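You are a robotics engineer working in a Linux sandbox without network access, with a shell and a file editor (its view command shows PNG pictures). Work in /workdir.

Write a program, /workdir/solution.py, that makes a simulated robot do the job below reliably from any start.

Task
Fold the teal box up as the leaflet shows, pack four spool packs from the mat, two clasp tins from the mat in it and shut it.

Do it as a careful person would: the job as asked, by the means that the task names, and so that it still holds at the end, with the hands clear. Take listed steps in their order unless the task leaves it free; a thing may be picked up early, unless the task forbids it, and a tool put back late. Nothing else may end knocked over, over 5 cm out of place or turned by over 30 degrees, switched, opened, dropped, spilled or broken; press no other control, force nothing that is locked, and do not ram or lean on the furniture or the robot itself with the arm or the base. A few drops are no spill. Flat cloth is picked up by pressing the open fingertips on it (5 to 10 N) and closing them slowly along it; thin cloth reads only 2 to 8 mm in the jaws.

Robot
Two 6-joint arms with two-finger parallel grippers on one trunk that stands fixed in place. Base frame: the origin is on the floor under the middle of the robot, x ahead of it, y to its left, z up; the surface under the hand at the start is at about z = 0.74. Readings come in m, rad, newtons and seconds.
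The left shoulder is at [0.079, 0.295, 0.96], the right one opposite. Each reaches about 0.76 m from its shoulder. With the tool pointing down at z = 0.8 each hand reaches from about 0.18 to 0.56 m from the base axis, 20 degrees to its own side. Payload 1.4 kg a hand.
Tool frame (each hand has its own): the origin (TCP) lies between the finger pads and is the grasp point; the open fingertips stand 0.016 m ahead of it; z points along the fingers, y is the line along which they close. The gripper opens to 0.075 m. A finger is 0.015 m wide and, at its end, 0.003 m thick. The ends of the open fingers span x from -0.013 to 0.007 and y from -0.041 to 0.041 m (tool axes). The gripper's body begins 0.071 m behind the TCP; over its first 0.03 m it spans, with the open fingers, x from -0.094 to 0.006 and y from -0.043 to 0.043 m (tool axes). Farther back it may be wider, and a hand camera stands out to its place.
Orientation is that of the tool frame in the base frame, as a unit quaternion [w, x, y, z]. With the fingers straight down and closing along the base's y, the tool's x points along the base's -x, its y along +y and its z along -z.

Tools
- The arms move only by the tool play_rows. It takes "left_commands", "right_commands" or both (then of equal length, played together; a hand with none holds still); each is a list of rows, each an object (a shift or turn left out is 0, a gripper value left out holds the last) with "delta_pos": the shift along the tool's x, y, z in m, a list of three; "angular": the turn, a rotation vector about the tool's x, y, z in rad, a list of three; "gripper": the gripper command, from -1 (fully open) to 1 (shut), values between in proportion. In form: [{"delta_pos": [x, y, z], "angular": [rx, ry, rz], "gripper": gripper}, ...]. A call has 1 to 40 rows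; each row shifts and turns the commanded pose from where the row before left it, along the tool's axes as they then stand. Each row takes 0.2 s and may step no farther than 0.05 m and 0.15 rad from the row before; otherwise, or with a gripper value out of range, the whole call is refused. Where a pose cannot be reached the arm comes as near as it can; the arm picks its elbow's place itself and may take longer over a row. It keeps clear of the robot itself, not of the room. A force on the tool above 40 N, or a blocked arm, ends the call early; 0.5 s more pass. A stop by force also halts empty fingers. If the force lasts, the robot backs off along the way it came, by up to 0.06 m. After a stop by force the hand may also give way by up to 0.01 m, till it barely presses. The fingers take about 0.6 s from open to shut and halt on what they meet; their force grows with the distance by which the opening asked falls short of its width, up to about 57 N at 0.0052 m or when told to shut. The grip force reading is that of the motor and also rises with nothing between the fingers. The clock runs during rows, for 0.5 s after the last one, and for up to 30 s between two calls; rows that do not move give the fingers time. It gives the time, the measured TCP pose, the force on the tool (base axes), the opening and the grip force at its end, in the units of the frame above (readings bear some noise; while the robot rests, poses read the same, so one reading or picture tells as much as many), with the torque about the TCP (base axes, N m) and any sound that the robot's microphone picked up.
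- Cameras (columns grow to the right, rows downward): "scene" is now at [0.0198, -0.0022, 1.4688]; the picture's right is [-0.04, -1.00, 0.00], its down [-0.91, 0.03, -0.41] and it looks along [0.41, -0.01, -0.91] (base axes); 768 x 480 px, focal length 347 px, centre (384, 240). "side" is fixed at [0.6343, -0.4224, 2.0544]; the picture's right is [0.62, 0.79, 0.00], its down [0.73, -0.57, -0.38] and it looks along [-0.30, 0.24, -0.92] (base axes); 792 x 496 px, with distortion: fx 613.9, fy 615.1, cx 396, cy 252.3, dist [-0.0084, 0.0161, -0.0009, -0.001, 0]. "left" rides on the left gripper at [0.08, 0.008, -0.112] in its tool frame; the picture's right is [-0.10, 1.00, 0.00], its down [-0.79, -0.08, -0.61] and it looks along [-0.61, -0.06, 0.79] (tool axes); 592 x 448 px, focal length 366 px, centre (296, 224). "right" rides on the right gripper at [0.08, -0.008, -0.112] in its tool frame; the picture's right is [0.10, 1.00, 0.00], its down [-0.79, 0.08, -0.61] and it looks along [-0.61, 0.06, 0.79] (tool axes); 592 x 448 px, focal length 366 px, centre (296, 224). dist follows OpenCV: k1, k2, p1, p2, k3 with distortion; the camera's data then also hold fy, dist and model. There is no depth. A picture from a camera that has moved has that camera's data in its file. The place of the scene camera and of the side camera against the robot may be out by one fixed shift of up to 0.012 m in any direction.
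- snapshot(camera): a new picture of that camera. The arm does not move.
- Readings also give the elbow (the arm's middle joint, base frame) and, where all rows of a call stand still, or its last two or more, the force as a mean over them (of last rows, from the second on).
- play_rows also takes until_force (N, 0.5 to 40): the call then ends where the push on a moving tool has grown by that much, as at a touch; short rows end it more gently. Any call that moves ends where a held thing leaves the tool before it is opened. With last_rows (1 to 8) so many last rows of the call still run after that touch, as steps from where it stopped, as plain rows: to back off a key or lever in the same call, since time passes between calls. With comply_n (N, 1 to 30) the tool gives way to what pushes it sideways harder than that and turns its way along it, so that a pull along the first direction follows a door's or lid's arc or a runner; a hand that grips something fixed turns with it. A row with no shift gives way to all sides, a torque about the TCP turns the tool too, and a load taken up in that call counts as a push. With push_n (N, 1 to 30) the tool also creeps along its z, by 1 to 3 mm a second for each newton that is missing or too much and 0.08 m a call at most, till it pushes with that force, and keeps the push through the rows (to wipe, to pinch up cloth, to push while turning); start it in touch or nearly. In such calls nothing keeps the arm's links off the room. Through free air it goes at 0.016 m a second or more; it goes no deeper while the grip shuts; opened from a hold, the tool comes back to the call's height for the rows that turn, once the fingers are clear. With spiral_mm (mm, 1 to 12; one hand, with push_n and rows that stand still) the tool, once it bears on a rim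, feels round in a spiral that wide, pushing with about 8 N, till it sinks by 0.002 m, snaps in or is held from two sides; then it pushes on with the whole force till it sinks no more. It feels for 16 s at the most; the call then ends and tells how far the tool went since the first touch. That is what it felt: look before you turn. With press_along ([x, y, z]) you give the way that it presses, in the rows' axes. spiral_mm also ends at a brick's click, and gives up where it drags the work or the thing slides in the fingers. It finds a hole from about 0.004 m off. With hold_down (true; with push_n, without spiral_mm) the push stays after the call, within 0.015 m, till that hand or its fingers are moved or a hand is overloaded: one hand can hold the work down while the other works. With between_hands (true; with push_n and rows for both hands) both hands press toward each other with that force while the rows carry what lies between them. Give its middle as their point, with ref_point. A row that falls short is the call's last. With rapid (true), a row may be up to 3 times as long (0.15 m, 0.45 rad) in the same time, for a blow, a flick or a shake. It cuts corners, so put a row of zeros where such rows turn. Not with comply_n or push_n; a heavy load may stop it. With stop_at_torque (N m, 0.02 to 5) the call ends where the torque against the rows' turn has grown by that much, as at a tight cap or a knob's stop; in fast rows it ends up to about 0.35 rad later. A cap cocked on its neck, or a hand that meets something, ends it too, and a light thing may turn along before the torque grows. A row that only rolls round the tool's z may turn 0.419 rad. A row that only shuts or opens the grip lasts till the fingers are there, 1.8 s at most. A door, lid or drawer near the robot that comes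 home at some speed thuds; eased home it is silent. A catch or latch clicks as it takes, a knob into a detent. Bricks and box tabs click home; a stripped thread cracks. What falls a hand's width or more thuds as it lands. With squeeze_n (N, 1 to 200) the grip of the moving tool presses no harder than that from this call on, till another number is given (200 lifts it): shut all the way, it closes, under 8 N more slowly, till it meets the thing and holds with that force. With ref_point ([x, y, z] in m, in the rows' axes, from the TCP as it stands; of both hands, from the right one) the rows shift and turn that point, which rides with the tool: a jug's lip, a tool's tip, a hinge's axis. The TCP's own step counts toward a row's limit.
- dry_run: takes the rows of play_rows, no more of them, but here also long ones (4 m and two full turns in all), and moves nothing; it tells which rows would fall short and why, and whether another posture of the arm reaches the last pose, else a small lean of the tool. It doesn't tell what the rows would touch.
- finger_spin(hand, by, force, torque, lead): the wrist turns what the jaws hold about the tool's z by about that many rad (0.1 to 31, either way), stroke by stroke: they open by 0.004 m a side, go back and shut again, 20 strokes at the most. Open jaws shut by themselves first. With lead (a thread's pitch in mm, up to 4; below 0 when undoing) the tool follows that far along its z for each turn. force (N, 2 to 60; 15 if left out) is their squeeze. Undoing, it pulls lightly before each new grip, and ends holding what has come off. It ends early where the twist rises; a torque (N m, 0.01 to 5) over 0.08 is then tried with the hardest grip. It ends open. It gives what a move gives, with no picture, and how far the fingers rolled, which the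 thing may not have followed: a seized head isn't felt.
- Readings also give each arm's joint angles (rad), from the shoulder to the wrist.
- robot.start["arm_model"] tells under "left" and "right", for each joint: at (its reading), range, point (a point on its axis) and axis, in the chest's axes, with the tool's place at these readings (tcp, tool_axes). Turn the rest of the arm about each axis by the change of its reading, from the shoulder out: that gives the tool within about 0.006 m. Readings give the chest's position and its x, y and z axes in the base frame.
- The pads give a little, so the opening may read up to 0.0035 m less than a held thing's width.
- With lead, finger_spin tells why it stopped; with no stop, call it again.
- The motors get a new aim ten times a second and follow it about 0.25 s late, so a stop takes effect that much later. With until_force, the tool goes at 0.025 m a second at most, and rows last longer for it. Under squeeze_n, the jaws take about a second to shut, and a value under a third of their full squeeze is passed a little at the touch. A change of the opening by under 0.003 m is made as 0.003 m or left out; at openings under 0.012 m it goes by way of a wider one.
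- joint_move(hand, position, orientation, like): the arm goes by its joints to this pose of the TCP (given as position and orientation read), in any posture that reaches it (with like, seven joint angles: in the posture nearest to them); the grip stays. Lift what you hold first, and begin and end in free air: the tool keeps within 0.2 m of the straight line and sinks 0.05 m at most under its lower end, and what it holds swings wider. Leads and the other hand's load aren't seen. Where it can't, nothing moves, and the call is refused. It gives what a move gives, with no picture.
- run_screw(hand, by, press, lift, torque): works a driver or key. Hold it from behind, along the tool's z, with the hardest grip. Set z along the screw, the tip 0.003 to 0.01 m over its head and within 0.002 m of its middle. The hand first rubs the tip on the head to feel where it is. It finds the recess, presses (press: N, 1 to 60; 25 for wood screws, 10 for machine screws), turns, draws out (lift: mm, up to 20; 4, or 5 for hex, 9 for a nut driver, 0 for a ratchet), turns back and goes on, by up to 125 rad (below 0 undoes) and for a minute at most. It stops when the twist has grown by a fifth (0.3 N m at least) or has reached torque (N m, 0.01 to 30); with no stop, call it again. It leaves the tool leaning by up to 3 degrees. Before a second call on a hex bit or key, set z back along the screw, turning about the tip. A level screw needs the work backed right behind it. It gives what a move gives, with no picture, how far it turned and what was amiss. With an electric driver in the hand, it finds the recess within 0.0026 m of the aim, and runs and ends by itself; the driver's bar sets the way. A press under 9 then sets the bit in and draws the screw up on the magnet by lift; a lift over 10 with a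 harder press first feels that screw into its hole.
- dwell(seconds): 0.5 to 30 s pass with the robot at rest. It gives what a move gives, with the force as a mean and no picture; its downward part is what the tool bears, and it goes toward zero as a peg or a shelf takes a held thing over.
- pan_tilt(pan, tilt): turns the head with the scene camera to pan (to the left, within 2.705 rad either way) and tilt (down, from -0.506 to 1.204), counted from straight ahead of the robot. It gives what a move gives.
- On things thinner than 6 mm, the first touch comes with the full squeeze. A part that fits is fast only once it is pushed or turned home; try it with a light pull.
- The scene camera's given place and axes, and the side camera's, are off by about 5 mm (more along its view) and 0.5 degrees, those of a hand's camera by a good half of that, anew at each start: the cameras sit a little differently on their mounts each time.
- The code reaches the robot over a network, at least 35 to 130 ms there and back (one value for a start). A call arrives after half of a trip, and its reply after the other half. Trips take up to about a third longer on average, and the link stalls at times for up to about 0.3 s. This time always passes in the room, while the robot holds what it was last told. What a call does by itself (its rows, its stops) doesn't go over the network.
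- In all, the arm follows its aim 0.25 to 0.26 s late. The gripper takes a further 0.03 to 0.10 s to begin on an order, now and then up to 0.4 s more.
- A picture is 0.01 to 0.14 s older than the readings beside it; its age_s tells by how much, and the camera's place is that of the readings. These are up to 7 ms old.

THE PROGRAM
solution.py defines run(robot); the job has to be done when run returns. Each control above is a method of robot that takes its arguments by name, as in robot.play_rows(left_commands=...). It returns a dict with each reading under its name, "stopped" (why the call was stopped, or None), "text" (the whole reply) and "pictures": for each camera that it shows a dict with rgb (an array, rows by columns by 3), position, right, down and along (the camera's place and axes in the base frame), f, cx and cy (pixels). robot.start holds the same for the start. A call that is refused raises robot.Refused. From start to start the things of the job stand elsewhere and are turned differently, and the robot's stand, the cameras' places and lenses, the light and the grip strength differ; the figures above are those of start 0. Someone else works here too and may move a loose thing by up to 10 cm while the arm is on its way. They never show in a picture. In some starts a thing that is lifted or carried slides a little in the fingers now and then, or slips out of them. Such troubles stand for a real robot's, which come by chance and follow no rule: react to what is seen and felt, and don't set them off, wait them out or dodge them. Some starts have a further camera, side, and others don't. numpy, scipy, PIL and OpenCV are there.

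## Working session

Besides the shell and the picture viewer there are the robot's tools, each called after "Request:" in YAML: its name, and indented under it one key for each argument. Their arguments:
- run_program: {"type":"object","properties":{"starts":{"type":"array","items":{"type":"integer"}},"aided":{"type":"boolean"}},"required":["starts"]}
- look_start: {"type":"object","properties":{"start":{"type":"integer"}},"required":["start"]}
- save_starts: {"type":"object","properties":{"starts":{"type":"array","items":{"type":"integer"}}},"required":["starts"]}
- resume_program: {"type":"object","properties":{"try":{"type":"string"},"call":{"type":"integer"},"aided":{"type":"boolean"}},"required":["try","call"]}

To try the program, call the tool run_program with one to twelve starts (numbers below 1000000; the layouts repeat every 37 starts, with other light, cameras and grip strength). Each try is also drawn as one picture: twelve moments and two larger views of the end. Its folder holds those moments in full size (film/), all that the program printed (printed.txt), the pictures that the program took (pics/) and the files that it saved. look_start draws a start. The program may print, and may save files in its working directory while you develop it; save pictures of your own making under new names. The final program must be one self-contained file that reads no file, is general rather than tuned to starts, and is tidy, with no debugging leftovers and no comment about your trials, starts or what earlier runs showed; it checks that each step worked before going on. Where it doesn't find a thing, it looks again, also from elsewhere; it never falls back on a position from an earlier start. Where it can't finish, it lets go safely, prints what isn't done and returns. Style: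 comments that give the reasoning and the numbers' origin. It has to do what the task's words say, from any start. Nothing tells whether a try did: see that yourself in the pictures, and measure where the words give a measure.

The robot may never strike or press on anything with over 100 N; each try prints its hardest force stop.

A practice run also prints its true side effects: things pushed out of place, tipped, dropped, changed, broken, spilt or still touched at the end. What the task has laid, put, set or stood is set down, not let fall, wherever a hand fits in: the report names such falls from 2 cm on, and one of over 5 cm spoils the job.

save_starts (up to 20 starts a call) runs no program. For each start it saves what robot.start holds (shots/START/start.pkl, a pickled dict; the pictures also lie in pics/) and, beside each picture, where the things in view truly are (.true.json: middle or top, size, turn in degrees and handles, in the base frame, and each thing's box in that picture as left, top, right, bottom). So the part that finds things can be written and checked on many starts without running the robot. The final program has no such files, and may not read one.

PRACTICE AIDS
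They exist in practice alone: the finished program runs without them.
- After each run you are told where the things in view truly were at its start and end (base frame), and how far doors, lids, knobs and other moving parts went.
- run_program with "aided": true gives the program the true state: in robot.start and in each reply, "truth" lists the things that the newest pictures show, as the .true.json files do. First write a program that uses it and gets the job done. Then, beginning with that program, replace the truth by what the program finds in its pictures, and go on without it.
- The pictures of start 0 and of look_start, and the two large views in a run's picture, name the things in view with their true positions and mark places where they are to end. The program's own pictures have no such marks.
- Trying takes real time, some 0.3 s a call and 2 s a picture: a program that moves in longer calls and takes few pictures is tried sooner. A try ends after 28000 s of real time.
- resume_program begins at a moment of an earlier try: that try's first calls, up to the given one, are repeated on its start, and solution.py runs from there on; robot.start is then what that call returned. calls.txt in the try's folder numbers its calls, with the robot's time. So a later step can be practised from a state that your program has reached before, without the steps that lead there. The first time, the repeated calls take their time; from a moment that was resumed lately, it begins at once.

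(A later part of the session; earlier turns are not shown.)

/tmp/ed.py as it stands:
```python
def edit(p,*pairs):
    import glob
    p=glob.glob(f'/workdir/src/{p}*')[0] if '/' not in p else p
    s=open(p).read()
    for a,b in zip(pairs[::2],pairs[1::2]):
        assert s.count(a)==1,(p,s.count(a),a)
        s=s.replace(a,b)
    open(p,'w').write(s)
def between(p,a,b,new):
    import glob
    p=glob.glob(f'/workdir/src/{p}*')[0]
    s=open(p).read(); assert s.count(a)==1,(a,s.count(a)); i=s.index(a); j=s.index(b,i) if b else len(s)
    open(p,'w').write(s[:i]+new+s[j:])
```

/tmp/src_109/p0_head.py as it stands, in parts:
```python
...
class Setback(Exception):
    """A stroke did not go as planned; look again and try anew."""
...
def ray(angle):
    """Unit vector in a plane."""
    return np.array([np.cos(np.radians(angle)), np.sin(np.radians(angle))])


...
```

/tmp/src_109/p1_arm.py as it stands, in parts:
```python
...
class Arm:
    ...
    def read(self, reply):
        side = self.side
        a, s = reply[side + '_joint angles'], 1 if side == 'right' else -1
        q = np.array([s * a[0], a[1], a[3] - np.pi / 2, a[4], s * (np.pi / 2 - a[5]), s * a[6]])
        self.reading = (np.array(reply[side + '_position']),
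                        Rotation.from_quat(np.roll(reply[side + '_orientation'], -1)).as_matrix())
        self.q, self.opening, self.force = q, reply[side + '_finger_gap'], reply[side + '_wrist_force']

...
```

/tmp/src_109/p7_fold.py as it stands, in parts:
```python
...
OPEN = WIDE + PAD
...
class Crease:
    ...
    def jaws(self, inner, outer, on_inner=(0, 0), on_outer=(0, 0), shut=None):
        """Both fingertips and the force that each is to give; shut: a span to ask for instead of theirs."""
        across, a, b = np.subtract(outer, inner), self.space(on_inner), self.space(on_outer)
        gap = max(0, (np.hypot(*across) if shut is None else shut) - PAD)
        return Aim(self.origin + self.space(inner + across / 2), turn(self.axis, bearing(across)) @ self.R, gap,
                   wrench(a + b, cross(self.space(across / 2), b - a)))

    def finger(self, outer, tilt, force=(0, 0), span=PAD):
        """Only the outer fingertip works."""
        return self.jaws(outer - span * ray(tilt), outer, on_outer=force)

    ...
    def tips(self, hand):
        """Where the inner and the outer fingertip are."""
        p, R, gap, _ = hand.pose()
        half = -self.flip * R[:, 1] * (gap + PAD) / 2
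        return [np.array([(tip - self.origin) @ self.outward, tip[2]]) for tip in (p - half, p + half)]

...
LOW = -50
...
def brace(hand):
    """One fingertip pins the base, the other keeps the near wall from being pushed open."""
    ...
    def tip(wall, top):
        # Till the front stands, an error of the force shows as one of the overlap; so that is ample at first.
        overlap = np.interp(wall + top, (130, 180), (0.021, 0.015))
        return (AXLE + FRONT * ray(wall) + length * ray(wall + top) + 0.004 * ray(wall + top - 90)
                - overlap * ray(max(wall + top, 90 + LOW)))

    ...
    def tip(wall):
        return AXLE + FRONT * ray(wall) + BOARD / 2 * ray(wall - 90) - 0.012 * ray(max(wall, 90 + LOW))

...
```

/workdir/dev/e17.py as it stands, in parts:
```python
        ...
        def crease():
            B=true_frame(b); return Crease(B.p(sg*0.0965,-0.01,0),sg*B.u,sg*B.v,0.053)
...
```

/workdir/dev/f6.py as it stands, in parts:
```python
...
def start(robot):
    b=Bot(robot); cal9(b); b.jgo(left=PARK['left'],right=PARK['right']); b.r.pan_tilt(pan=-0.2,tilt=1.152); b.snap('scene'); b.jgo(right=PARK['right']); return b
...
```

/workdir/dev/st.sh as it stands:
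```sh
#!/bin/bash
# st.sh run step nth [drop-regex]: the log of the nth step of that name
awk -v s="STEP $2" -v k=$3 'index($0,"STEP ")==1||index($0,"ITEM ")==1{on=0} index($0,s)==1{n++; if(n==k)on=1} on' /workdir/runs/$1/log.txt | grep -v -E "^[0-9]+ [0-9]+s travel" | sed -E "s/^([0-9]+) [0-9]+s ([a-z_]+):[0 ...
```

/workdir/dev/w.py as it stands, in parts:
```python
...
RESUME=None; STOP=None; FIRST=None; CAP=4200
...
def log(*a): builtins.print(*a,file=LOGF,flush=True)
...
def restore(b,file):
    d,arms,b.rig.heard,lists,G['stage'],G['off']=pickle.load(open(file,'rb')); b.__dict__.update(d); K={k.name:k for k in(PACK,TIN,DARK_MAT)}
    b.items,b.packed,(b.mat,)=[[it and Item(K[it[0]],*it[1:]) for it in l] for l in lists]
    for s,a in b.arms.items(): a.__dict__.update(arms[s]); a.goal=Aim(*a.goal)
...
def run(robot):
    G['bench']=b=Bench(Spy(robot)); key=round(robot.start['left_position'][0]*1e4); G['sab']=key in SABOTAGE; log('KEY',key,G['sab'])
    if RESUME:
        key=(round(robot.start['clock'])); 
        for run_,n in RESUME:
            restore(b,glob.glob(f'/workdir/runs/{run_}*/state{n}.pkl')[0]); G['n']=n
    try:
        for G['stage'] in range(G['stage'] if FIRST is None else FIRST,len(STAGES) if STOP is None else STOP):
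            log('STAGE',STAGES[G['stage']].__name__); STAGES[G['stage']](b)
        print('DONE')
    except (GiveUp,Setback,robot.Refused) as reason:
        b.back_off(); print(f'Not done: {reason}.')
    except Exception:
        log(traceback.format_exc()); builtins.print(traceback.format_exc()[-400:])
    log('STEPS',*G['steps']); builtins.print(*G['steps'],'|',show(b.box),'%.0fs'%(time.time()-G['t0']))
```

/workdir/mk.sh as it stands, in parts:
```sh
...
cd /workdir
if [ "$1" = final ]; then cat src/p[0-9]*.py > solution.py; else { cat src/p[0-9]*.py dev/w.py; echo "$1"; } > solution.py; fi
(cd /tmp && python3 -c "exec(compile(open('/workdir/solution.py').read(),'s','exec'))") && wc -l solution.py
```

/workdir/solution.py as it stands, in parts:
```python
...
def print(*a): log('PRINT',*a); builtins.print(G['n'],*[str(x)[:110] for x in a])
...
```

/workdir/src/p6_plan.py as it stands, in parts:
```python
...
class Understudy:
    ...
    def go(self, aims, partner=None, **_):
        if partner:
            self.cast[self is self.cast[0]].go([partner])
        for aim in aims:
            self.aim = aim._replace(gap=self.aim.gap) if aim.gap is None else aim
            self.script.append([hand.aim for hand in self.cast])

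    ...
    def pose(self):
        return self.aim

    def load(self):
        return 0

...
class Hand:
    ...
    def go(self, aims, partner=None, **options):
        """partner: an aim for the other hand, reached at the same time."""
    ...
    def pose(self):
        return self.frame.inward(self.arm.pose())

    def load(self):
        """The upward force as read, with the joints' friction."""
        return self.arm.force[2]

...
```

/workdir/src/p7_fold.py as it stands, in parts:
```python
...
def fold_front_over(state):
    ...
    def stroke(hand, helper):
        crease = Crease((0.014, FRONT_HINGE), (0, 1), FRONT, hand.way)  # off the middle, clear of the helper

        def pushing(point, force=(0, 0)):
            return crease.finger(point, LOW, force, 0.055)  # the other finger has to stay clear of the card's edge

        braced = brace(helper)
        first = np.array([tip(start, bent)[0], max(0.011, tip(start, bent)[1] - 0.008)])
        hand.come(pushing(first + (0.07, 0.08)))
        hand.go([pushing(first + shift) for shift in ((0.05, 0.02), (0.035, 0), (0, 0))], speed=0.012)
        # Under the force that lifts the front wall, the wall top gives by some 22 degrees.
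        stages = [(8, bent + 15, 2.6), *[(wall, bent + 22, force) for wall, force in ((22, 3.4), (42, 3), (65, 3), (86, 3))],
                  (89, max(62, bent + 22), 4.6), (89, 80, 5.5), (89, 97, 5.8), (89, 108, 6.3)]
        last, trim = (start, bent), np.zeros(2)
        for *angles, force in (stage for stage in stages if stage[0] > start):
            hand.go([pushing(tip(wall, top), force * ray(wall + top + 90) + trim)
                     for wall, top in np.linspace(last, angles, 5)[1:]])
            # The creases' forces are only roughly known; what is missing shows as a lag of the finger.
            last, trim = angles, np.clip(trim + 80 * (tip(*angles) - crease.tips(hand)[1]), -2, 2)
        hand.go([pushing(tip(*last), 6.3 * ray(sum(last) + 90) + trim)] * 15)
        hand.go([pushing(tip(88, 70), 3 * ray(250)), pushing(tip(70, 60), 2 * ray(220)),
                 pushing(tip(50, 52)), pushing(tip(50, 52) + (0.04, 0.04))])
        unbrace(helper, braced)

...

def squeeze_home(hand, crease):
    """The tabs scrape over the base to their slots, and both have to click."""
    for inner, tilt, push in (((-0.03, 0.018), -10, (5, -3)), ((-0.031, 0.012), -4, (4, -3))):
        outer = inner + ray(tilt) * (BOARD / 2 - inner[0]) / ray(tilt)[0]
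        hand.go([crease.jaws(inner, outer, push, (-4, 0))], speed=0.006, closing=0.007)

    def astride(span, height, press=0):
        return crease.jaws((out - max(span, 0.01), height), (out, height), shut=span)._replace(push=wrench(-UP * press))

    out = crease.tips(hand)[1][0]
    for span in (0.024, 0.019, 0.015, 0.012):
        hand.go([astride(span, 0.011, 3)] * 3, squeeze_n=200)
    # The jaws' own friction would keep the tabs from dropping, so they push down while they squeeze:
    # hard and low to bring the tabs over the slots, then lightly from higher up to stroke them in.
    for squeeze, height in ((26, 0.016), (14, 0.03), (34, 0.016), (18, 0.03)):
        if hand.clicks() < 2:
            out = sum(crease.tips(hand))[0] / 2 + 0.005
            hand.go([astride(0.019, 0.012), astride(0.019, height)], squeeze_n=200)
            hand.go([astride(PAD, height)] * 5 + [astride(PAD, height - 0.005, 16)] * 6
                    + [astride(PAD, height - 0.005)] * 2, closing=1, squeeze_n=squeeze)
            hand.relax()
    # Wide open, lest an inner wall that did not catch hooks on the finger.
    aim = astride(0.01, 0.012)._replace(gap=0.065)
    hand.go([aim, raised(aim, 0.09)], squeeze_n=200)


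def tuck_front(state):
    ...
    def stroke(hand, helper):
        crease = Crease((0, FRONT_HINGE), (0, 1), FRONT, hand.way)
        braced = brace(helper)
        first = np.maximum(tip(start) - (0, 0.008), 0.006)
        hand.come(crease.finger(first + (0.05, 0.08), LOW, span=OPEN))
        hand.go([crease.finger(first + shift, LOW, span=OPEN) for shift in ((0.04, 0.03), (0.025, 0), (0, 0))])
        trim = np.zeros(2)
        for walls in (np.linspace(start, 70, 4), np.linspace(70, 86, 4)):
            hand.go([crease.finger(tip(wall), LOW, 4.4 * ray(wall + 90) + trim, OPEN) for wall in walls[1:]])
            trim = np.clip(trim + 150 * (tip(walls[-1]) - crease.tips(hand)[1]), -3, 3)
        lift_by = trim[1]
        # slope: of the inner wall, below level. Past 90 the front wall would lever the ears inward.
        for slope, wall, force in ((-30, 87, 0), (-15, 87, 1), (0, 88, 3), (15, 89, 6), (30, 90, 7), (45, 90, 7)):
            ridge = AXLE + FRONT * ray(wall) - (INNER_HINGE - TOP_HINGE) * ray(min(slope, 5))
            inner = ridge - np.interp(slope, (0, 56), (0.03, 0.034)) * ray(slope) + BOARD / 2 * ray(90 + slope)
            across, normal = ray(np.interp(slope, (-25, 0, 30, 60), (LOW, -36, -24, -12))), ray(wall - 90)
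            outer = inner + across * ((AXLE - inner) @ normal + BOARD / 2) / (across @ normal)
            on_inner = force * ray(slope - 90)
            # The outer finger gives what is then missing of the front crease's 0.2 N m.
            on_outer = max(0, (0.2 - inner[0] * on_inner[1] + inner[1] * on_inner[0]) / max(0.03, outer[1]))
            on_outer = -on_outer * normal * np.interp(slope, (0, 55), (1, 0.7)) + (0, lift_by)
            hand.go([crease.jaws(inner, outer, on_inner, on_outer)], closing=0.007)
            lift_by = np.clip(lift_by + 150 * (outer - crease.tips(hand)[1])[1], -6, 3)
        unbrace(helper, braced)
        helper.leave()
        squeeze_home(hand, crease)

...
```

```bash
cd /workdir && exec 2>&1; python3 - <<'EOF'
exec(open('/tmp/ed.py').read())
edit('p7','''        trim = np.zeros(2)
        for walls in (np.linspace(start, 70, 4), np.linspace(70, 86, 4)):
            hand.go([crease.finger(tip(wall), LOW, 4.4 * ray(wall + 90) + trim, OPEN) for wall in walls[1:]])
            trim = np.clip(trim + 150 * (tip(walls[-1]) - crease.tips(hand)[1]), -3, 3)
        lift_by = trim[1]
''','''        for walls in (np.linspace(start, 75, 4), np.linspace(75, 89, 4)):
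            hand.go([standing(wall, OPEN) for wall in walls[1:]])
            trim[:] = np.clip(trim + 100 * (tip(walls[-1]) - crease.tips(hand)[1]), -3, (0.5, 3))
        hand.go([standing(89, 0.053)], closing=0.007)
        lift_by = trim[1]
''','''        braced = brace(helper)
        first = np.maximum(tip(start) - (0, 0.008), 0.006)
''','''        trim = np.zeros(2)

        def standing(wall, span):
            """The crease has been this far before and resists like a spring. The hand leans out a little
            more as the wall rises, so that the inner fingertip shuts 0.015 clear of the card's edge."""
            share = (wall - start) / (89 - start)
            return crease.finger(tip(wall), LOW - 5 * share, (0.8 + 3.2 * share) * ray(wall + 90) + trim, span)

        braced = brace(helper)
        first = np.maximum(tip(start) - (0, 0.008), 0.006)
''','''            hand.go([crease.jaws(inner, outer, on_inner, on_outer)], closing=0.007)
''','''            if hand.pose().gap > hand.aim.gap + 0.006 or hand.pose().p[2] > hand.aim.p[2] + 0.016:
                raise Setback('a finger has caught on an edge')
            hand.go([crease.jaws(inner, outer, on_inner, on_outer)], closing=0.007)
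''','''    out = crease.tips(hand)[1][0]
    for span''','''    out = first = crease.tips(hand)[1][0]
    for span''','''            out = sum(crease.tips(hand))[0] / 2 + 0.005
''','''            # A squeeze twists the soft wrist and the box slides along; the aim follows, but not out of reach.
            out = max(first - 0.01, sum(crease.tips(hand))[0] / 2 + 0.005)
''')
s=open('dev/w.py').read()
s=s.replace('''        key=(round(robot.start['clock'])); 
        for run_,n in RESUME:
            restore(b,glob.glob(f'/workdir/runs/{run_}*/state{n}.pkl')[0]); G['n']=n
''','''        q=np.r_[b.arms['left'].q,b.arms['right'].q]
        def off(c):
            a=pickle.load(open(f'/workdir/runs/{c[0]}/state{c[1]}.pkl','rb'))[1]; return abs(np.r_[a['left']['q'],a['right']['q']]-q).sum()
        run_,n=min(RESUME,key=off); log('RESUMED',run_,n,off((run_,n)))
        restore(b,f'/workdir/runs/{run_}/state{n}.pkl'); G['n']=n
''')
open('dev/w.py','w').write(s)
EOF
for s in 99 86 78 104; do grep -B1 -m1 "STEP inner wall" runs/109_start$s/log.txt | cut -c1-100; done
```

```text
328 LOOK [405 -166 -0] fW=88 nW=86 ffe=88 nfe=85 fbe=88 nbe=93 FW=50 wt=71 iw=-16 | err [1 -1 -0] fW
STEP inner wall m=2.25 s=1.15 l-1,20/r-1,24 FW=90 wt=83 iw=97
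402 LOOK [440 -169 7] fW=88 nW=86 ffe=87 nfe=84 fbe=92 nbe=93 FW=47 wt=57 iw=-3 | err [2 -1 -1] fW=2
STEP inner wall m=1.69 s=1.10 l-1,20/r-1,24 FW=90 wt=83 iw=97
331 LOOK [387 -193 7] fW=87 nW=86 ffe=87 nfe=84 fbe=92 nbe=93 FW=51 wt=54 iw=6 | err [1 -0 -1] ffe=-
STEP inner wall m=1.67 s=1.10 l-1,20/r-1,24 FW=90 wt=83 iw=97
330 LOOK [425 -143 -1] fW=88 nW=88 ffe=88 nfe=87 fbe=91 nbe=91 FW=51 wt=56 | err [1 0 -1] nfe=-2 iw=
STEP inner wall m=1.05 s=1.01 l-1,20/r-1,24 FW=90 wt=83 iw=97
```

```bash
cd /workdir && ./mk.sh "RESUME=[('109_start99',328),('109_start86',402),('109_start78',331)]; FIRST=4; STOP=5" && python3 -c "import ast;ast.parse(open('solution.py').read())" && cat mk.sh; (python3 dev/sim.py 29 25 > /tmp/sim_a.txt 2>&1 &) ; (python3 dev/sim.py 12 4 > /tmp/sim_b.txt 2>&1 &)
```

```text
2589 solution.py
#!/bin/bash
# mk.sh ["python line"]: development build; mk.sh final: the program itself
cd /workdir
if [ "$1" = final ]; then cat src/p[0-9]*.py > solution.py; else { cat src/p[0-9]*.py dev/w.py; echo "$1"; } > solution.py; fi
(cd /tmp && python3 -c "exec(compile(open('/workdir/solution.py').read(),'s','exec'))") && wc -l solution.py
```

Request:
resume_program:
  try: "109_start99"
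  call: 328
  aided: true

```text
start 99: the program ran to its end; ended at 1018 s after 33 calls; force stops 0; side effects: none; picture: runs/110_start99/film.png
truly, at the start (base frame, m): teal box middle [0.427, -0.149, 0.741], turned 157.0 degrees; spool pack middle [0.403, 0.181, 0.759], turned -78.0 degrees; teal box inside top [0.427, -0.15, 0.743], turned 157.0 degrees; spool pack middle [0.394, 0.274, 0.759], turned -86.0 degrees; spool pack middle [0.306, 0.266, 0.759], turned -80.0 degrees; spool pack middle [0.316, 0.172, 0.759], turned -89.0 degrees; clasp tin middle [0.491, 0.19, 0.756], turned -84.0 degrees; clasp tin middle [0.481, 0.283, 0.756], turned -84.0 degrees; teal box right front ear middle [0.358, 0.003, 0.741], turned to -0.0 degrees (shut 90.0, open 0.0); mat middle [0.399, 0.228, 0.742], turned -84.0 degrees; teal box right side middle [0.314, -0.101, 0.741], turned to 0.0 degrees (shut 90.0, open 0.0); teal box right back ear middle [0.27, -0.204, 0.741], turned to 0.0 degrees (shut 90.0, open 0.0); teal box front wall middle [0.471, -0.045, 0.741], turned to -0.0 degrees (shut 90.0, open 0.0); teal box wall top middle [0.483, -0.017, 0.741], turned to -0.0 degrees (shut 90.0, open 0.0); teal box inner wall middle [0.495, 0.01, 0.741], turned to -0.0 degrees (shut 90.0, open 0.0); teal box back wall middle [0.383, -0.253, 0.741], turned to -0.0 degrees (shut 90.0, open 0.0)
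truly, at the end (base frame, m): teal box middle [0.406, -0.164, 0.741], turned 179.0 degrees; spool pack middle [0.403, 0.181, 0.759], turned -78.0 degrees; teal box inside top [0.406, -0.166, 0.743], turned 179.0 degrees; spool pack middle [0.394, 0.274, 0.759], turned -86.0 degrees; spool pack middle [0.306, 0.266, 0.759], turned -80.0 degrees; spool pack middle [0.316, 0.172, 0.759], turned -89.0 degrees; clasp tin middle [0.491, 0.19, 0.756], turned -84.0 degrees; clasp tin middle [0.481, 0.283, 0.756], turned -84.0 degrees; teal box right lid wing middle [0.29, -0.387, 0.742], turned to 0.3 degrees (shut 90.0, open 0.0); teal box lid flap middle [0.401, -0.489, 0.742], turned to 0.0 degrees (shut 90.0, open 0.0); teal box lid middle [0.402, -0.386, 0.742], turned to -0.0 degrees (shut 90.0, open 0.0); mat middle [0.399, 0.228, 0.742], turned -84.0 degrees; teal box right back ear middle [0.337, -0.247, 0.768], turned to 88.8 degrees (shut 90.0, open 0.0); teal box back wall middle [0.404, -0.278, 0.742], turned to 0.0 degrees (shut 90.0, open 0.0); teal box left lid wing middle [0.515, -0.391, 0.742], turned to 0.2 degrees (shut 90.0, open 0.0); teal box right side middle [0.309, -0.163, 0.768], turned to 89.1 degrees (shut 90.0, open 0.0)
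truly, parts that move: teal box right front ear turns from 90 (shut) to 0 (open) degrees: -0 at the start, -34.5 to 155 on the way, 89.6 at the end; teal box right side turns from 90 (shut) to 0 (open) degrees: 0 at the start, 0 to 149.9 on the way, 89.1 at the end; teal box right back ear turns from 90 (shut) to 0 (open) degrees: 0 at the start, -34.9 to 153.5 on the way, 88.8 at the end; teal box front wall turns from 90 (shut) to 0 (open) degrees: -0 at the start, -1.1 to 90.6 on the way, 89.5 at the end; teal box wall top turns from 90 (shut) to 0 (open) degrees: -0 at the start, -0.3 to 98.6 on the way, 81.7 at the end; teal box inner wall turns from 90 (shut) to 0 (open) degrees: -0 at the start, -0 to 102.6 on the way, 97.4 at the end; teal box back wall turns from 90 (shut) to 0 (open) degrees: -0 at the start, -1.3 to 0.4 on the way, 0 at the end; teal box lid flap turns from 90 (shut) to 0 (open) degrees: 0 at the start, 0 to 0.1 on the way, 0 at the end
361 DONE
iw97 | [409 -166 -1] fW=90 nW=90 ffe=90 nfe=90 fbe=90 nbe=90 FW=90 wt=83 iw=97 1365s
```

```bash
cd /workdir; cat /tmp/sim_a.txt /tmp/sim_b.txt | cut -c1-250; for s in 99; do echo == $s; W=125 dev/st.sh 110_start$s "inner wall" 1 | grep -v "brace\|back_off" | sed -E 's/ R\([^)]*\) e\([^)]*\) g[^ ]* F\([^)]*\)//; s/\(left hand\): the held thing left the tool; the commanded pose is now the measured one/HELD/; s/squeeze_home/sq/'  ; done
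```

```text
29 ok edge 0.382 steps,slides,relays [27, 13, 4] worst (0.74, 'lid') bad 0 rows 6765 cpu 54
25 ok edge 0.219 steps,slides,relays [26, 5, 1] worst (0.76, 'far front ear') bad 0 rows 5773 cpu 46
12 ok edge 0.192 steps,slides,relays [27, 8, 2] worst (0.99, 'flap') bad 0 rows 6026 cpu 89
4 ok edge 0.235 steps,slides,relays [27, 9, 1] worst (0.57, 'near wall') bad 0 rows 5911 cpu 38
== 99
STEP inner wall m=2.45 s=1.15 l-1,20/r-1,24 FW=90 wt=83 iw=97
337 L(-1 87 55) e(-1 -1 1) g74.9/0 F(-5 4 3) [402 -164 0] FW=47 wt=57
338 L(-1 75 69) e(-1 0 -3) g74.9/0 F(-4 6 1) [402 -164 0] FW=79 wt=56
339 L(-1 67 75) e(-1 1 1) g74.9/0 F(-7 11 5) [402 -164 0] FW=90 wt=56
340 L(3 72 71) e(3 -1 6) g49.9/2 F(1 2 4) [404 -167 -2] FW=90 wt=56
341 L(4 71 64) e(4 -3 8) g46.3/1 F(-2 10 -1) [404 -167 -2] FW=91 wt=56
342 L(6 68 58) e(6 -3 10) g46.3/1 F(-3 11 4) [404 -167 -2] FW=91 wt=62 iw=2
343 L(4 67 46) e(4 -4 4) g43.4/1 F(-3 7 5) [404 -167 -2] FW=91 wt=85 iw=5
344 lag71/22 L(3 69 36) e(3 -0 -0) g42.7/2 F(-4 5 9) [404 -167 -2] FW=91 wt=98 iw=15
345 lag69/22 L(1 68 28) e(1 -2 -3) g39.1/2 F(-4 4 7) [404 -167 -2] FW=91 wt=99 iw=32
346 L(0 70 23) e(0 -1 -3) g29.8/2 F(-5 6 6) [404 -167 -2] FW=90 wt=98 iw=48
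349 sq L(-4 81 9) e(-4 8 -6) g30.2/2 F(-7 8 2) [402 -156 -1] FW=89 wt=96 iw=60
350 sq L(-3 76 6) e(-3 4 -5) g31.2/2 F(-3 6 3) [403 -160 -1] FW=89 wt=96 iw=59
351 sq L(-1 75 10) e(-1 -6 -1) g22.1/18 F(-7 10 3) [405 -165 -1 T1] FW=89 wt=86 iw=79
352    ! stopped in row 3 HELD None
353 sq L(0 79 8) e(0 -5 -3) g17.3/0 F(5 -6 -1) [405 -167 -1] FW=89 w
354    ! stopped in row 4 HELD None
355 sq L(1 84 8) e(1 -2 -3) g11.8/1 F(7 -10 -1) [406 -163 -1] FW=90 
356    ! stopped in row 4 HELD click, click
357 sq L(1 84 8) e(1 -3 -3) g9.4/3 F(6 -11 -0) [406 -162 -1] FW=90 wt
358 sq L(3 88 104) e(3 0 2) g65.3/0 F(1 -1 -4) [406 -164 -1] FW=90 wt=82 iw=97
361 LOOK [409 -166 -1] FW=87 wt=83 iw=97 | err [1 -1 -0] FW=-2 
PRINT DONE
STEPS iw97
```

```bash
cd /workdir && exec 2>&1; python3 - <<'EOF'
exec(open('/tmp/ed.py').read())
edit('p7','''            """The crease has been this far before and resists like a spring. The hand leans out a little
            more as the wall rises, so that the inner fingertip shuts 0.015 clear of the card's edge."""
            share = (wall - start) / (89 - start)
            return crease.finger(tip(wall), LOW - 5 * share, (0.8 + 3.2 * share) * ray(wall + 90) + trim, span)
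''','''            """The crease has been this far before and resists like a spring. The hand leans out a little
            more as the wall rises, so that the inner fingertip shuts 0.015 clear of the card's edge."""
            share, down = (wall - start) / (89 - start), 1.5 * (span < OPEN)  # friction would keep the hand from sinking
            force = (0.8 + 3.2 * share) * ray(wall + 90) + trim - (0, down)
            return crease.finger(tip(wall), LOW - 5 * share, force, span)
''','''        for walls in (np.linspace(start, 75, 4), np.linspace(75, 89, 4)):
            hand.go([standing(wall, OPEN) for wall in walls[1:]])
            trim[:] = np.clip(trim + 100 * (tip(walls[-1]) - crease.tips(hand)[1]), -3, (0.5, 3))
        hand.go([standing(89, 0.053)], closing=0.007)
        lift_by = trim[1]
''','''        for walls, span in ((np.linspace(start, 75, 4)[1:], OPEN), ((80, 85, 89), OPEN), ((89,), 0.053)):
            hand.go([standing(wall, span) for wall in walls], closing=0.007)
            trim[:] = np.clip(trim + 100 * (tip(walls[-1]) - crease.tips(hand)[1]), -3, (0.5, 3))
        lift_by = trim[1] - 1.5
''')
EOF
./mk.sh final; cat > /tmp/unused.py <<'EOF'
import ast,re,collections
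src=open('/workdir/solution.py').read(); t=ast.parse(src)
loads=collections.Counter(n.id for n in ast.walk(t) if isinstance(n,ast.Name) and isinstance(n.ctx,ast.Load))
attrs=collections.Counter(n.attr for n in ast.walk(t) if isinstance(n,ast.Attribute) and isinstance(n.ctx,ast.Load))
for n in t.body:
    if isinstance(n,(ast.FunctionDef,ast.ClassDef)) and not loads[n.name]: print('unused',n.name)
    if isinstance(n,ast.Assign):
        for x in ast.walk(n):
            if isinstance(x,ast.Name) and isinstance(x.ctx,ast.Store) and not loads[x.id]: print('unused',x.id)
    if isinstance(n,(ast.Import,ast.ImportFrom)):
        for a in n.names:
            if not loads[a.asname or a.name]: print('unused import',a.name)
    if isinstance(n,ast.ClassDef):
        for m in n.body:
            if isinstance(m,ast.FunctionDef) and not attrs[m.name] and not m.name.startswith('__'): print('unused method',n.name,m.name)
for n in ast.walk(t):
    if isinstance(n,ast.Attribute) and isinstance(n.ctx,ast.Store) and not attrs[n.attr]: print('unused attr',n.attr)
    if isinstance(n,ast.FunctionDef):
        L={x.id for x in ast.walk(n) if isinstance(x,ast.Name) and isinstance(x.ctx,ast.Load)}
        S={x.id for x in ast.walk(n) if isinstance(x,ast.Name) and isinstance(x.ctx,ast.Store)}|{a.arg for a in n.args.args}
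        u=S-L-{'_','self'}
        if u: print('locals',n.name,u)
for i,l in enumerate(src.split('\n'),1):
    if len(l)>120: print('long',i,len(l))
EOF
python3 /tmp/unused.py; cat src/p0_head.py; sed -n 1,142p src/p1_arm.py
```

```text
2486 solution.py
unused run
long 731 121
long 818 121
long 874 124
long 966 121
long 1040 122
long 1432 122
long 1732 121
long 1773 122
long 1830 125
long 1888 121
long 2095 123
long 2135 121
"""Fold the teal mailer box, pack it from the mat and shut it.

The arms are soft, their readings are some degrees off and the card springs
back, so the program works like this:

1. The flat blank, whose outline is known, serves as the target on which the
   head camera and both arms are calibrated.
2. Every fold is bent past its angle, by as much as the crease springs back.
3. After every stroke a hinged model of the box is fitted to a new picture; the
   next stroke is chosen by what that shows.
4. Before each step the box is slid to where the arms can do it best.

Lengths are in m, forces in N, joint angles in rad, all other angles in degrees.
"""
from collections import Counter, namedtuple
from itertools import product

import cv2
import numpy as np
from scipy.optimize import least_squares
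from scipy.spatial import cKDTree
from scipy.spatial.distance import cdist
from scipy.spatial.transform import Rotation

X, Y, UP = np.eye(3)
TABLE = 0.74  # height of the table top
SIDES = ('left', 'right')
NO_PUSH = np.zeros(6)


class Setback(Exception):
    """A stroke did not go as planned; look again and try anew."""


class GiveUp(Exception):
    """The job cannot be finished."""


# ------------------------------------------------------------------- geometry

def spin(vector):
    """Matrix of a rotation vector (rad)."""
    return cv2.Rodrigues(np.asarray(vector, float))[0]


def turn(axis, angle):
    """Matrix of a turn about a unit axis."""
    return spin(axis * np.radians(angle))


def rotvec(R):
    return Rotation.from_matrix(R).as_rotvec()


def cross(a, b):
    """Cross product of two plain vectors (much quicker than numpy's)."""
    return np.array([a[1] * b[2] - a[2] * b[1], a[2] * b[0] - a[0] * b[2], a[0] * b[1] - a[1] * b[0]])


def ray(angle):
    """Unit vector in a plane."""
    return np.array([np.cos(np.radians(angle)), np.sin(np.radians(angle))])


def bearing(vector):
    return np.degrees(np.arctan2(vector[1], vector[0]))


def upright(x, lean=0):
    """Fingers down, the tool's x along the level vector x; lean tips the hand toward its camera."""
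    return np.array([x, cross(-UP, x), -UP]).T @ turn(Y, -lean)


def wrench(force, torque=(0, 0, 0)):
    return np.r_[force, torque]


# Where the middle between the fingertips' ends is to be, how the tool stands, the
# opening asked for (None: as before) and the wrench that the tips are to give.
Aim = namedtuple('Aim', 'p R gap push', defaults=(None, NO_PUSH))


def shifted(aim, shift):
    return aim._replace(p=aim.p + shift)


def raised(aim, height):
    return shifted(aim, UP * height)


class Frame:
    """A place on the table: origin on its top, turned about the vertical."""

    def __init__(self, x, y, yaw):
        self.origin, self.R = np.array([x, y, TABLE]), turn(UP, yaw)

    def place(self, points):
        return self.origin + np.asarray(points) @ self.R.T

    def local(self, points):
        return (points - self.origin) @ self.R

    def outward(self, aim):
        return Aim(self.place(aim.p), self.R @ aim.R, aim.gap, (aim.push.reshape(2, 3) @ self.R.T).ravel())

    def inward(self, aim):
        return Aim(self.local(aim.p), self.R.T @ aim.R, aim.gap)


# ----------------------------------------------------------------------- arms

# Link lengths and ranges are those of robot.start["arm_model"]. Its third joint is
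# locked; the other six are counted so that both arms have the same formulas.
SHOULDER = {'left': np.array([0.06, 0.3, 0.96]), 'right': np.array([0.06, -0.3, 0.96])}
UPPER_ARM, FOREARM, WRIST = 0.264, np.array([0.245, 0, 0.06]), 0.074
TCP_FROM_WRIST = np.array([0.044, 0, 0.1663])  # in tool axes
Q_LOW = np.array([-2.58, -1.535, -1.535, -1.535, -1.535, -2.059])
Q_HIGH = np.array([2.58, 2.059, 1.483, 1.535, 1.535, 2.059])
ELBOW_LIMIT = -0.92  # straighter than this, small offsets throw the hand about
TIP = 0.016  # the fingers' ends stand this far ahead of the TCP
WIDE = 0.075  # the jaws' full opening
BODY_FRONT = 0.164
# Out of the head camera's view of the table, high above everything on it.
PARKED = {'left': np.array([0.7, 0.1, 0, 1.4, 0, 0]), 'right': np.array([-0.9, 0.1, 0, 1.4, 0, 0])}

# How the joints answer, identified from commanded against read angles and from hand
# pictures: each is a spring (N m/rad) that stops short by a friction band (rad), which
# grows with its load. Unseen by the motors, the links sag and flex (rad/N m) and have play.
STIFFNESS = np.array([80, 80, 80, 10, 10, 10.])
BAND, BAND_PER_LOAD, DROOP = np.array([0.007, 0.007, 0.006, 0.018, 0.0165, 0.014]), 0.0022, 0.0005
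SAG = np.array([0, 0.0015, 0.0005, 0.009, 0.009, 0])
FLEX = np.array([0, 0, 0.001, 0.008, 0.010, 0.010])
PLAY = np.array([0.003, 0.0005, 0, 0.001, 0.001, 0])
LINK_WEIGHTS = np.array([1.2, 0.9, 0.45, 0.4, 0.7]) * 9.8

# The hand cameras' nominal mounts in the tool frame, as the task gives them.
LENS_AXES = {'left': spin([-0.4966, -0.5472, 1.6017]), 'right': spin([-0.5334, -0.4836, 1.4156])}
LENS_PLACE = {'left': np.array([0.08, 0.0078, -0.1115]), 'right': np.array([0.08, -0.0078, -0.1115])}


def forward(side, q):
    """TCP, tool axes, and each joint's place and axis, for one posture or an array of them."""
    def swung(a, b, angle):
        c, s = np.cos(angle)[..., None], np.sin(angle)[..., None]
        return a * c + b * s, b * c - a * s

    out, across = swung(X, Y, q[..., 0])
    (z2, _), (z3, x3), (z4, x4) = (swung(UP, out, q[..., 1:k].sum(axis=-1)) for k in (2, 3, 4))
    x5, y5 = swung(x4, across, q[..., 4])
    y6, z6 = swung(y5, z4, q[..., 5])
    R, none = np.stack([-z6, y6, x5], axis=-1), np.zeros_like(out)
    joints = np.stack([none + SHOULDER[side], out * 0.02, z2 * UPPER_ARM, x3 * FOREARM[0] + z3 * FOREARM[2],
                       x4 * WRIST, none], axis=-2).cumsum(axis=-2)
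    axes = np.stack([none + UP, across, across, across, z4, x5], axis=-2)
    return joints[..., 5, :] + R @ TCP_FROM_WRIST, R, joints, axes


def jacobian(side, q, ahead=0):
    """Of a point that far ahead of the TCP."""
    p, R, joints, axes = forward(side, q)
    levers = (p + R[..., 2] * ahead)[..., None, :] - joints
    return np.concatenate([cross(axes.T, levers.T), axes.T]).T.swapaxes(-1, -2)


def strain(side, q, push):
    """How far beyond a posture the command has to lie for the joints' springs to give a push at the
    fingertips, and what share that is of the lag allowed: at 0.11 m or 0.35 rad an arm counts as blocked."""
    windup = (push[..., None, :] @ jacobian(side, q, TIP))[..., 0, :] * (1 / STIFFNESS + FLEX)
    lag = (jacobian(side, q) @ windup[..., None]).reshape(*q.shape[:-1], 2, 3)
    share = (np.linalg.norm(lag, axis=-1) / (0.088, 0.29)).max(axis=-1)
    return windup / np.maximum(share, 1)[..., None], share


def inverse(side, p, R):
    """Joint angles (elbow up) for any array of TCP poses; NaN where out of reach."""
    w = p - R @ TCP_FROM_WRIST - SHOULDER[side]
    q1 = np.arctan2(w[..., 1], w[..., 0])
    c, s = np.cos(q1), np.sin(q1)
    (yx, yy, yz), (zx, zy, zz) = ((c * R[..., 0, k] + s * R[..., 1, k], c * R[..., 1, k] - s * R[..., 0, k],
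                                   R[..., 2, k]) for k in (1, 2))
    q5 = np.arcsin(np.clip(zy, -1, 1))
    pitch = (np.arctan2(-zz, zx) + np.pi / 2) % (2 * np.pi) - np.pi / 2
    c, s = np.cos(pitch), np.sin(pitch)
    q6 = np.arctan2(s * yx + c * yz, np.cos(q5) * yy - np.sin(q5) * (c * yx - s * yz))
    out, up = np.hypot(w[..., 0], w[..., 1]) - 0.02 - WRIST * c, w[..., 2] + WRIST * s
    span = np.hypot(out, up)
    cosine = (UPPER_ARM ** 2 + span ** 2 - FOREARM @ FOREARM) / (2 * UPPER_ARM * span)
    q2 = np.arctan2(out, up) - np.arccos(np.where(abs(cosine) <= 1, cosine, np.nan))
    fore = np.arctan2(UPPER_ARM * np.cos(q2) - up, out - UPPER_ARM * np.sin(q2)) + np.arctan2(FOREARM[2], FOREARM[0])
    return np.stack([q1, q2, fore - q2, pitch - fore, q5, q6], axis=-1)


def joint_slack(q):
    """How far the nearest joint is from its limit; -1 where out of reach."""
    slack = np.minimum(np.minimum(q - Q_LOW, Q_HIGH - q).min(axis=-1), q[..., 2] - ELBOW_LIMIT)
    return np.nan_to_num(slack, nan=-1)


def gravity(side, q):
    """Torque of the arm's own weight on each joint."""
    _, R, joints, axes = forward(side, q)
    middles = np.vstack([(joints[1:4] + joints[2:5]) / 2, joints[4], joints[4] + R[:, 2] * 0.07])
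    torques = np.zeros(6)
    for j in range(1, 6):
        moment = LINK_WEIGHTS[j - 1:] @ (middles[j - 1:] - joints[j])
        torques[j] = axes[j, 1] * moment[0] - axes[j, 0] * moment[1]
    return torques


def hand_balls(gap):
    """Balls (x, y, z from the fingertips, radius) that fill the hand, by the task's measures."""
    balls = [(x, s * (gap / 2 + 0.002 + 0.01 * k), -0.004 - 0.083 * k, 0.004 + 0.008 * k)
             for s in (-1, 1) for k in np.linspace(0, 1, 5) for x in (0.003, -0.003 - 0.04 * k, -0.009 - 0.075 * k)]
    balls += [(x, y, z, 0.018) for x in (-0.078, -0.044, -0.01) for y in (-0.035, 0, 0.035) for z in (-0.104, -0.135)]
    return np.array(balls + [(0.08, 0, -0.13, 0.024), (0.04, 0, -0.135, 0.014), (-0.044, 0, -0.18, 0.045)])


def hull(gap):
    """Only the outermost balls, for quick checks: both fingers' edges, the body's corners, camera and wrist."""
    return np.array([(x, s * (gap / 2 + y), z, r) for s in (-1, 1) for x, y, z, r in (
        (0, 0.002, -0.004, 0.004), (-0.045, 0.007, -0.046, 0.008), (-0.084, 0.012, -0.087, 0.012))]
        + [(x, y, -0.1, 0.018) for x in (-0.078, -0.01) for y in (-0.04, 0.04)]
        + [(0.08, 0, -0.13, 0.024), (-0.044, 0, -0.18, 0.045)])


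def from_body(points):
    """Distance from the robot's own body, as dry_run shows it: a platform ahead of it, and both shoulders."""
    x, y, z = np.moveaxis(points, -1, 0)
    return np.minimum(np.maximum(x - BODY_FRONT, abs(z - 0.828) - 0.029),
                      np.sqrt((x - 0.06) ** 2 + (abs(y) - 0.3) ** 2 + (z - 0.955) ** 2) - 0.07)


def body_room(side, q, balls):
    """The robot refuses postures in which the hand, as commanded, comes near its body (known to 0.006)."""
    p, R = forward(side, q)[:2]
    centres = (p + R[..., 2] * TIP)[..., None, :] + balls[..., :3] @ R.swapaxes(-1, -2)
    return (from_body(centres) - balls[..., 3]).min(axis=-1) - 0.006


def rod(a, b, radius):
    return np.c_[np.linspace(a, b, 7), np.full(7, radius)]


# Seen from the TCP, and sized to where dry_run keeps the arms apart.
FINGER = np.vstack([rod((0, 0, 0.008), (-0.03, 0, -0.07), 0.008), rod((0, 0, 0.008), (-0.072, 0, -0.08), 0.006),
                    rod((-0.072, 0, -0.09), (-0.016, 0, -0.09), 0.018)])
PALM = np.vstack([rod((-0.044, -0.04, -0.136), (-0.044, 0.04, -0.136), 0.015),
                  rod((-0.044, 0, -0.11), -TCP_FROM_WRIST, 0.025), rod((0.08, 0, -0.115), (0, 0, -0.13), 0.012)])
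```

```bash
cd /workdir && cat src/p8_pack.py
```

```text
# -------------------------------------------------------------------- packing

# Three rows on the base, from the back. The fingers fit beside each place, the wings and the flap pass
# outside them. The rows are close, so a pack is lowered a little ahead of its place and shoved back.
PLACES = [Item(kind, x, y, 0, BOARD) for kind, y in ((PACK, -0.057), (PACK, -0.01), (TIN, 0.042)) for x in (0.04, -0.04)]
SHOVE = {PACK.name: 0.008, TIN.name: 0}
OVER_ITEMS, OVER_WALLS = 0.046, 0.069  # heights of a carried item's foot: 0.012 over what it passes
LEANS = (0, 8, 16, 24, 32, 40, 47, -10, -18)

# heading: where the hand's camera points. The lean is the same all the way, so the item stays level.
Stance = namedtuple('Stance', 'margin item heading')
Transfer = namedtuple('Transfer', 'score side lean start end')


def grip_on(item, heading, lean, gap, height=0):
    R = upright(np.r_[ray(heading), 0], lean)
    return Aim(np.array([item.x, item.y, TABLE + item.foot + 0.007 + height]) + R[:, 2] * (0.007, 0.007, 0), R, gap)


def loading():
    """Only ever planned, so that the box is slid to where one hand reaches all its places."""
    def stroke(hand):
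        frame = Frame(0, 0, 0)
        for place in PLACES:
            hand.go([frame.inward(grip_on(place, 90 * hand.way.flip, hand.way.lean, 0.06, up)) for up in (0, 0.075)])

    ways = [Way(lean / 200, flip, lean) for flip in (1, -1) for lean in LEANS[:4]]
    return Step('packing', stroke, [ways], EITHER_HAND, {})


def ahead_of(bench, item):
    """Where an item that is to lie here gets lowered."""
    if item.foot != BOARD:
        return item
    x, y = ray(bench.box['yaw'] + 90) * SHOVE[item.kind.name]
    return item._replace(x=item.x + x, y=item.y + y)


def carry_aims(bench, lean, start, end):
    """As low as may be, so that an item that slips does not fall far."""
    swing, goal, aims = (end.heading - start.heading + 180) % 360 - 180, ahead_of(bench, end.item), []
    for k in np.linspace(0, 1, 9):
        x, y = np.add(np.multiply(start.item[1:3], 1 - k), np.multiply(goal[1:3], k))
        height = OVER_WALLS if bench.from_base(np.array([x, y, TABLE])) < 0.08 else OVER_ITEMS
        aims.append(grip_on(goal._replace(x=x, y=y, foot=0), start.heading + swing * k, lean, 0, height))
    return aims


class Packer:
    """Finds out, for the table as it is now, how an item can get into the box."""

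    def __init__(self, bench):
        self.bench = bench
        self.card = cKDTree(frame_of(bench.box).place(box_points(bench.box)))
        self.stowed = list(map(bench.on_table, bench.packed))

    def margin(self, side, aims, held):
        q = self.bench.arms[side].rough(np.array([aim.p for aim in aims]), np.array([aim.R for aim in aims]))
        reach = joint_slack(q).min() / 0.12
        if reach <= 0:
            return reach
        centres, radii = (np.concatenate(part) for part in zip(*map(hand_in_space, aims)))
        # The fingers are meant to come close to the base and to the table; the rest of the hand is not.
        high = centres[:, 2] > TABLE + 0.022
        room = np.min([self.bench.room(centres, held), np.where(high, self.card.query(centres)[0], 1),
                       np.where(radii > 0.012, centres[:, 2] - TABLE - MAT, 1)]
                      + [from_item(item, centres) for item in self.stowed], axis=0)
        return min(reach, ((room - radii).min() + 0.002) / 0.008, (body_room(side, q, hull(WIDE)).min() + 0.008) / 0.02)

    def stances(self, side, lean, item, held):
        """The two best ways for a hand to stand to an item, or to the place where it is to lie."""
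        free = item.kind is TIN and (item is held or item.foot != BOARD)
        gap, found = min(WIDE, item.kind.width + (0.02 if item is held else 0.008)), []
        for heading in item.yaw + (np.arange(0, 360, 20) if free else np.array([90, -90])):
            aims = [grip_on(item, heading, lean, gap, height) for height in (0, 0.075)]
            found.append(Stance(self.margin(side, aims, held), item, heading))
        return sorted((stance for stance in found if stance.margin > 0), key=lambda stance: -stance.margin)[:2]

    def transfer(self, item, goals, held=None):
        """The best way to take an item to one of these places, or None."""
        failed = [(miss.side, miss.lean) for name, miss in self.bench.misses
                  if name == 'transfer' and distance(miss.start.item, item) < 0.01]
        options = [Transfer(worth(min(start.margin, end.margin)) - max(lean / 200, -lean / 80)
                            - 0.1 * failed.count((side, lean)), side, lean, start, end)
                   for side, lean in product(SIDES, LEANS) for start in self.stances(side, lean, item, held or item)
                   for goal in goals for end in self.stances(side, lean, goal, held or item)]
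        for option in sorted(options, key=lambda option: -option.score):
            aims = [aim._replace(gap=item.kind.width) for aim in carry_aims(self.bench, *option[2:])]
            if self.margin(option.side, aims, held or item) > 0.1:
                return option
        return None

    def places_for(self, item):
        """The free places in the hindmost row that is not full, if that row is for its kind."""
        free = [place for place in PLACES if all(distance(place, other) > 0.03 for other in self.bench.packed)]
        own = [place for place in free if place.kind is item.kind]
        return [self.bench.on_table(place) for place in own if place.y == own[0].y]

    def stopover(self, item, least):
        """A transfer to a free spot from which one of the hands can take the item on into the box."""
        bench = self.bench
        spots = np.array([(x, y, TABLE) for x, y in product(np.arange(0.28, 0.6, 0.02), np.arange(-0.2, 0.26, 0.02))])
        low = spots + UP * 0.01
        clear = np.min([bench.room(low, item) - 0.055, self.card.query(low)[0] - 0.07, bench.from_base(spots) - 0.07,
                        spots[:, 0] - bench.edge - 0.04, abs(bench.from_mat(spots)) - 0.025], axis=0) > 0
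        for x, y, _ in sorted(spots[clear], key=lambda spot: np.hypot(spot[0] - 0.25, spot[1]))[:24:3]:
            for yaw in (90, 60, 120)[:1 if item.kind is TIN else 3]:
                there = item._replace(x=x, y=y, yaw=yaw, foot=bench.foot_at(x, y))
                first = self.transfer(item, [there])
                second = first and self.transfer(there, self.places_for(item), item)
                if second and min(first.score, second.score) > least:
                    return first
        return None

    def next_transfer(self):
        """Packs before tins, as they lie behind them; the easiest first."""
        for kind, _ in ORDER:
            items = sorted((item for item in self.bench.items if item.kind is kind), key=lambda item: item.x)
            direct = [option for item in items for option in [self.transfer(item, self.places_for(item))] if option]
            best = max(direct, key=lambda option: option.score, default=None)
            if best and best.score > 0.45:
                return best
            for item in items:
                option = self.stopover(item, best.score + 0.15 if best else -1)
                if option:
                    return option
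            if best:
                return best
        return None


def move_item(bench, transfer, wary):
    _, side, lean, start, end = transfer
    arm, kind = bench.arms[side], start.item.kind

    def go(aims, **options):
        bench.rig.go({side: aims}, **options)

    def lower(item, heading, gap, **options):
        """Gives the item shifted by what the hand was found to be off, just above the others."""
        go([grip_on(item, heading, lean, gap, 0.036)], speed=0.01, **options)
        miss = 0.7 * (arm.pose().p - arm.goal.p)
        item = item._replace(x=item.x - miss[0], y=item.y - miss[1], foot=item.foot - miss[2])
        go([grip_on(item, heading, lean, gap, height) for height in (0.03, 0)], speed=0.006, **options)
        return item

    def check_grip():
        if abs(arm.opening - kind.width + 0.001) > 0.006:
            raise Setback(f'the {kind.name} is not squarely in the jaws')

    def set_down(stance):
        ahead = ahead_of(bench, stance.item)
        item = lower(ahead, stance.heading, 0, carrying=True)
        item = item._replace(x=item.x + stance.item.x - ahead.x, y=item.y + stance.item.y - ahead.y)
        go([grip_on(item, stance.heading, lean, 0)], speed=0.004, carrying=True)
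        arm.gap = arm.opening
        aim = grip_on(item, stance.heading, lean, min(WIDE, arm.opening + 0.009))
        go([aim] * 3 + [raised(aim, 0.075)], speed=0.012, squeeze_n=200)

    over = grip_on(start.item, start.heading, lean, WIDE, 0.04)
    bench.travel(side, arm.solve(over._replace(p=over.p - over.R[:, 2] * 0.04)), WIDE)
    bench.rig.sync(side)
    seen, contrast = pinpoint(bench.hand_view(arm, bench.picture(side), arm.links()), start.item, 0.016)
    if contrast < kind.least:
        if wary:
            raise Setback(f'the {kind.name} seems to have been moved')
        seen = start.item  # the head camera has just found it there again; it shows badly from this side
    start = start._replace(item=seen, heading=start.heading + (seen.yaw - start.item.yaw) * (kind is PACK))
    go([grip_on(lower(seen, start.heading, min(WIDE, kind.width + 0.02)), start.heading, lean, 0)] * 4,
       closing=1, squeeze_n=20)
    check_grip()
    try:
        go(carry_aims(bench, lean, start, end), speed=0.018, carrying=True)
        check_grip()
        set_down(end)
    except Setback:
        if arm.opening > 0.02 and arm.gap == 0:  # still held: put it back rather than let it fall
            p, R = arm.pose()[:2]
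            here = Stance(0, seen._replace(x=p[0], y=p[1]), bearing(R[:, 0]))
            go(carry_aims(bench, lean, here, start), speed=0.012, carrying=True)
            set_down(start)
        raise
```

```bash
cd /workdir && grep -nE '^.{121,}$' src/*.py
```

```text
src/p3_view.py:192:        return misfit_of(view, fit, 2) + sum(min((fit[name] - expected[name]) ** 2, (fit[name] - angle) ** 2 + idle ** 2)
src/p4_items.py:35:            spool_marks((-0.006, 0.006)) + [(x, y, 0.022) for x in (-0.035, 0.035) for y in (-0.0125, 0.0125)] * 2, 0.03)
src/p4_items.py:91:        found.append(pinpoint(view, Item(kind, xs[i], ys[j], yaws[scores[:, i, j].argmax()], foot_at(xs[i], ys[j])), 0.008))
src/p5_bench.py:90:        top = cv2.GaussianBlur(view.from_above(view.rgb, xs, y + np.arange(-0.38, 0.38, 0.002)).astype(float), (0, 0), 1)
src/p5_bench.py:164:        others = [arm_balls(other.side, posture, other.opening) for posture in (other.q_sent, other.true_angles(other.q))]
src/p6_plan.py:237:                    best = Choice(worth(margin) - cost, margin, pose, cast, [own[w] for own, w in zip(step.ways, chosen)])
src/p7_fold.py:238:        hand.go([on_ear(87, a) for a in np.linspace(top, 90, 8)] + [on_ear(87, 90, 0.025), on_ear(87, 90, 0.025, 0.045)],
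src/p7_fold.py:279:        hand.go([own.pinch(depth + 0.002, 17, min(OPEN, span + 0.012), press=8), own.pinch(depth + 0.004, 17, OPEN, 0.01),
src/p7_fold.py:336:        stages = [(8, bent + 15, 2.6), *[(wall, bent + 22, force) for wall, force in ((22, 3.4), (42, 3), (65, 3), (86, 3))],
src/p7_fold.py:394:            share, down = (wall - start) / (89 - start), 1.5 * (span < OPEN)  # friction would keep the hand from sinking
src/p7_fold.py:601:    for slope, flap, radius, force in ((29, 85, 0.028, 1.5), (26, 100, 0.028, 3), (22, 108, 0.028, 4), (18, 108, 0.028, 4),
src/p8_pack.py:7:PLACES = [Item(kind, x, y, 0, BOARD) for kind, y in ((PACK, -0.057), (PACK, -0.01), (TIN, 0.042)) for x in (0.04, -0.04)]
```

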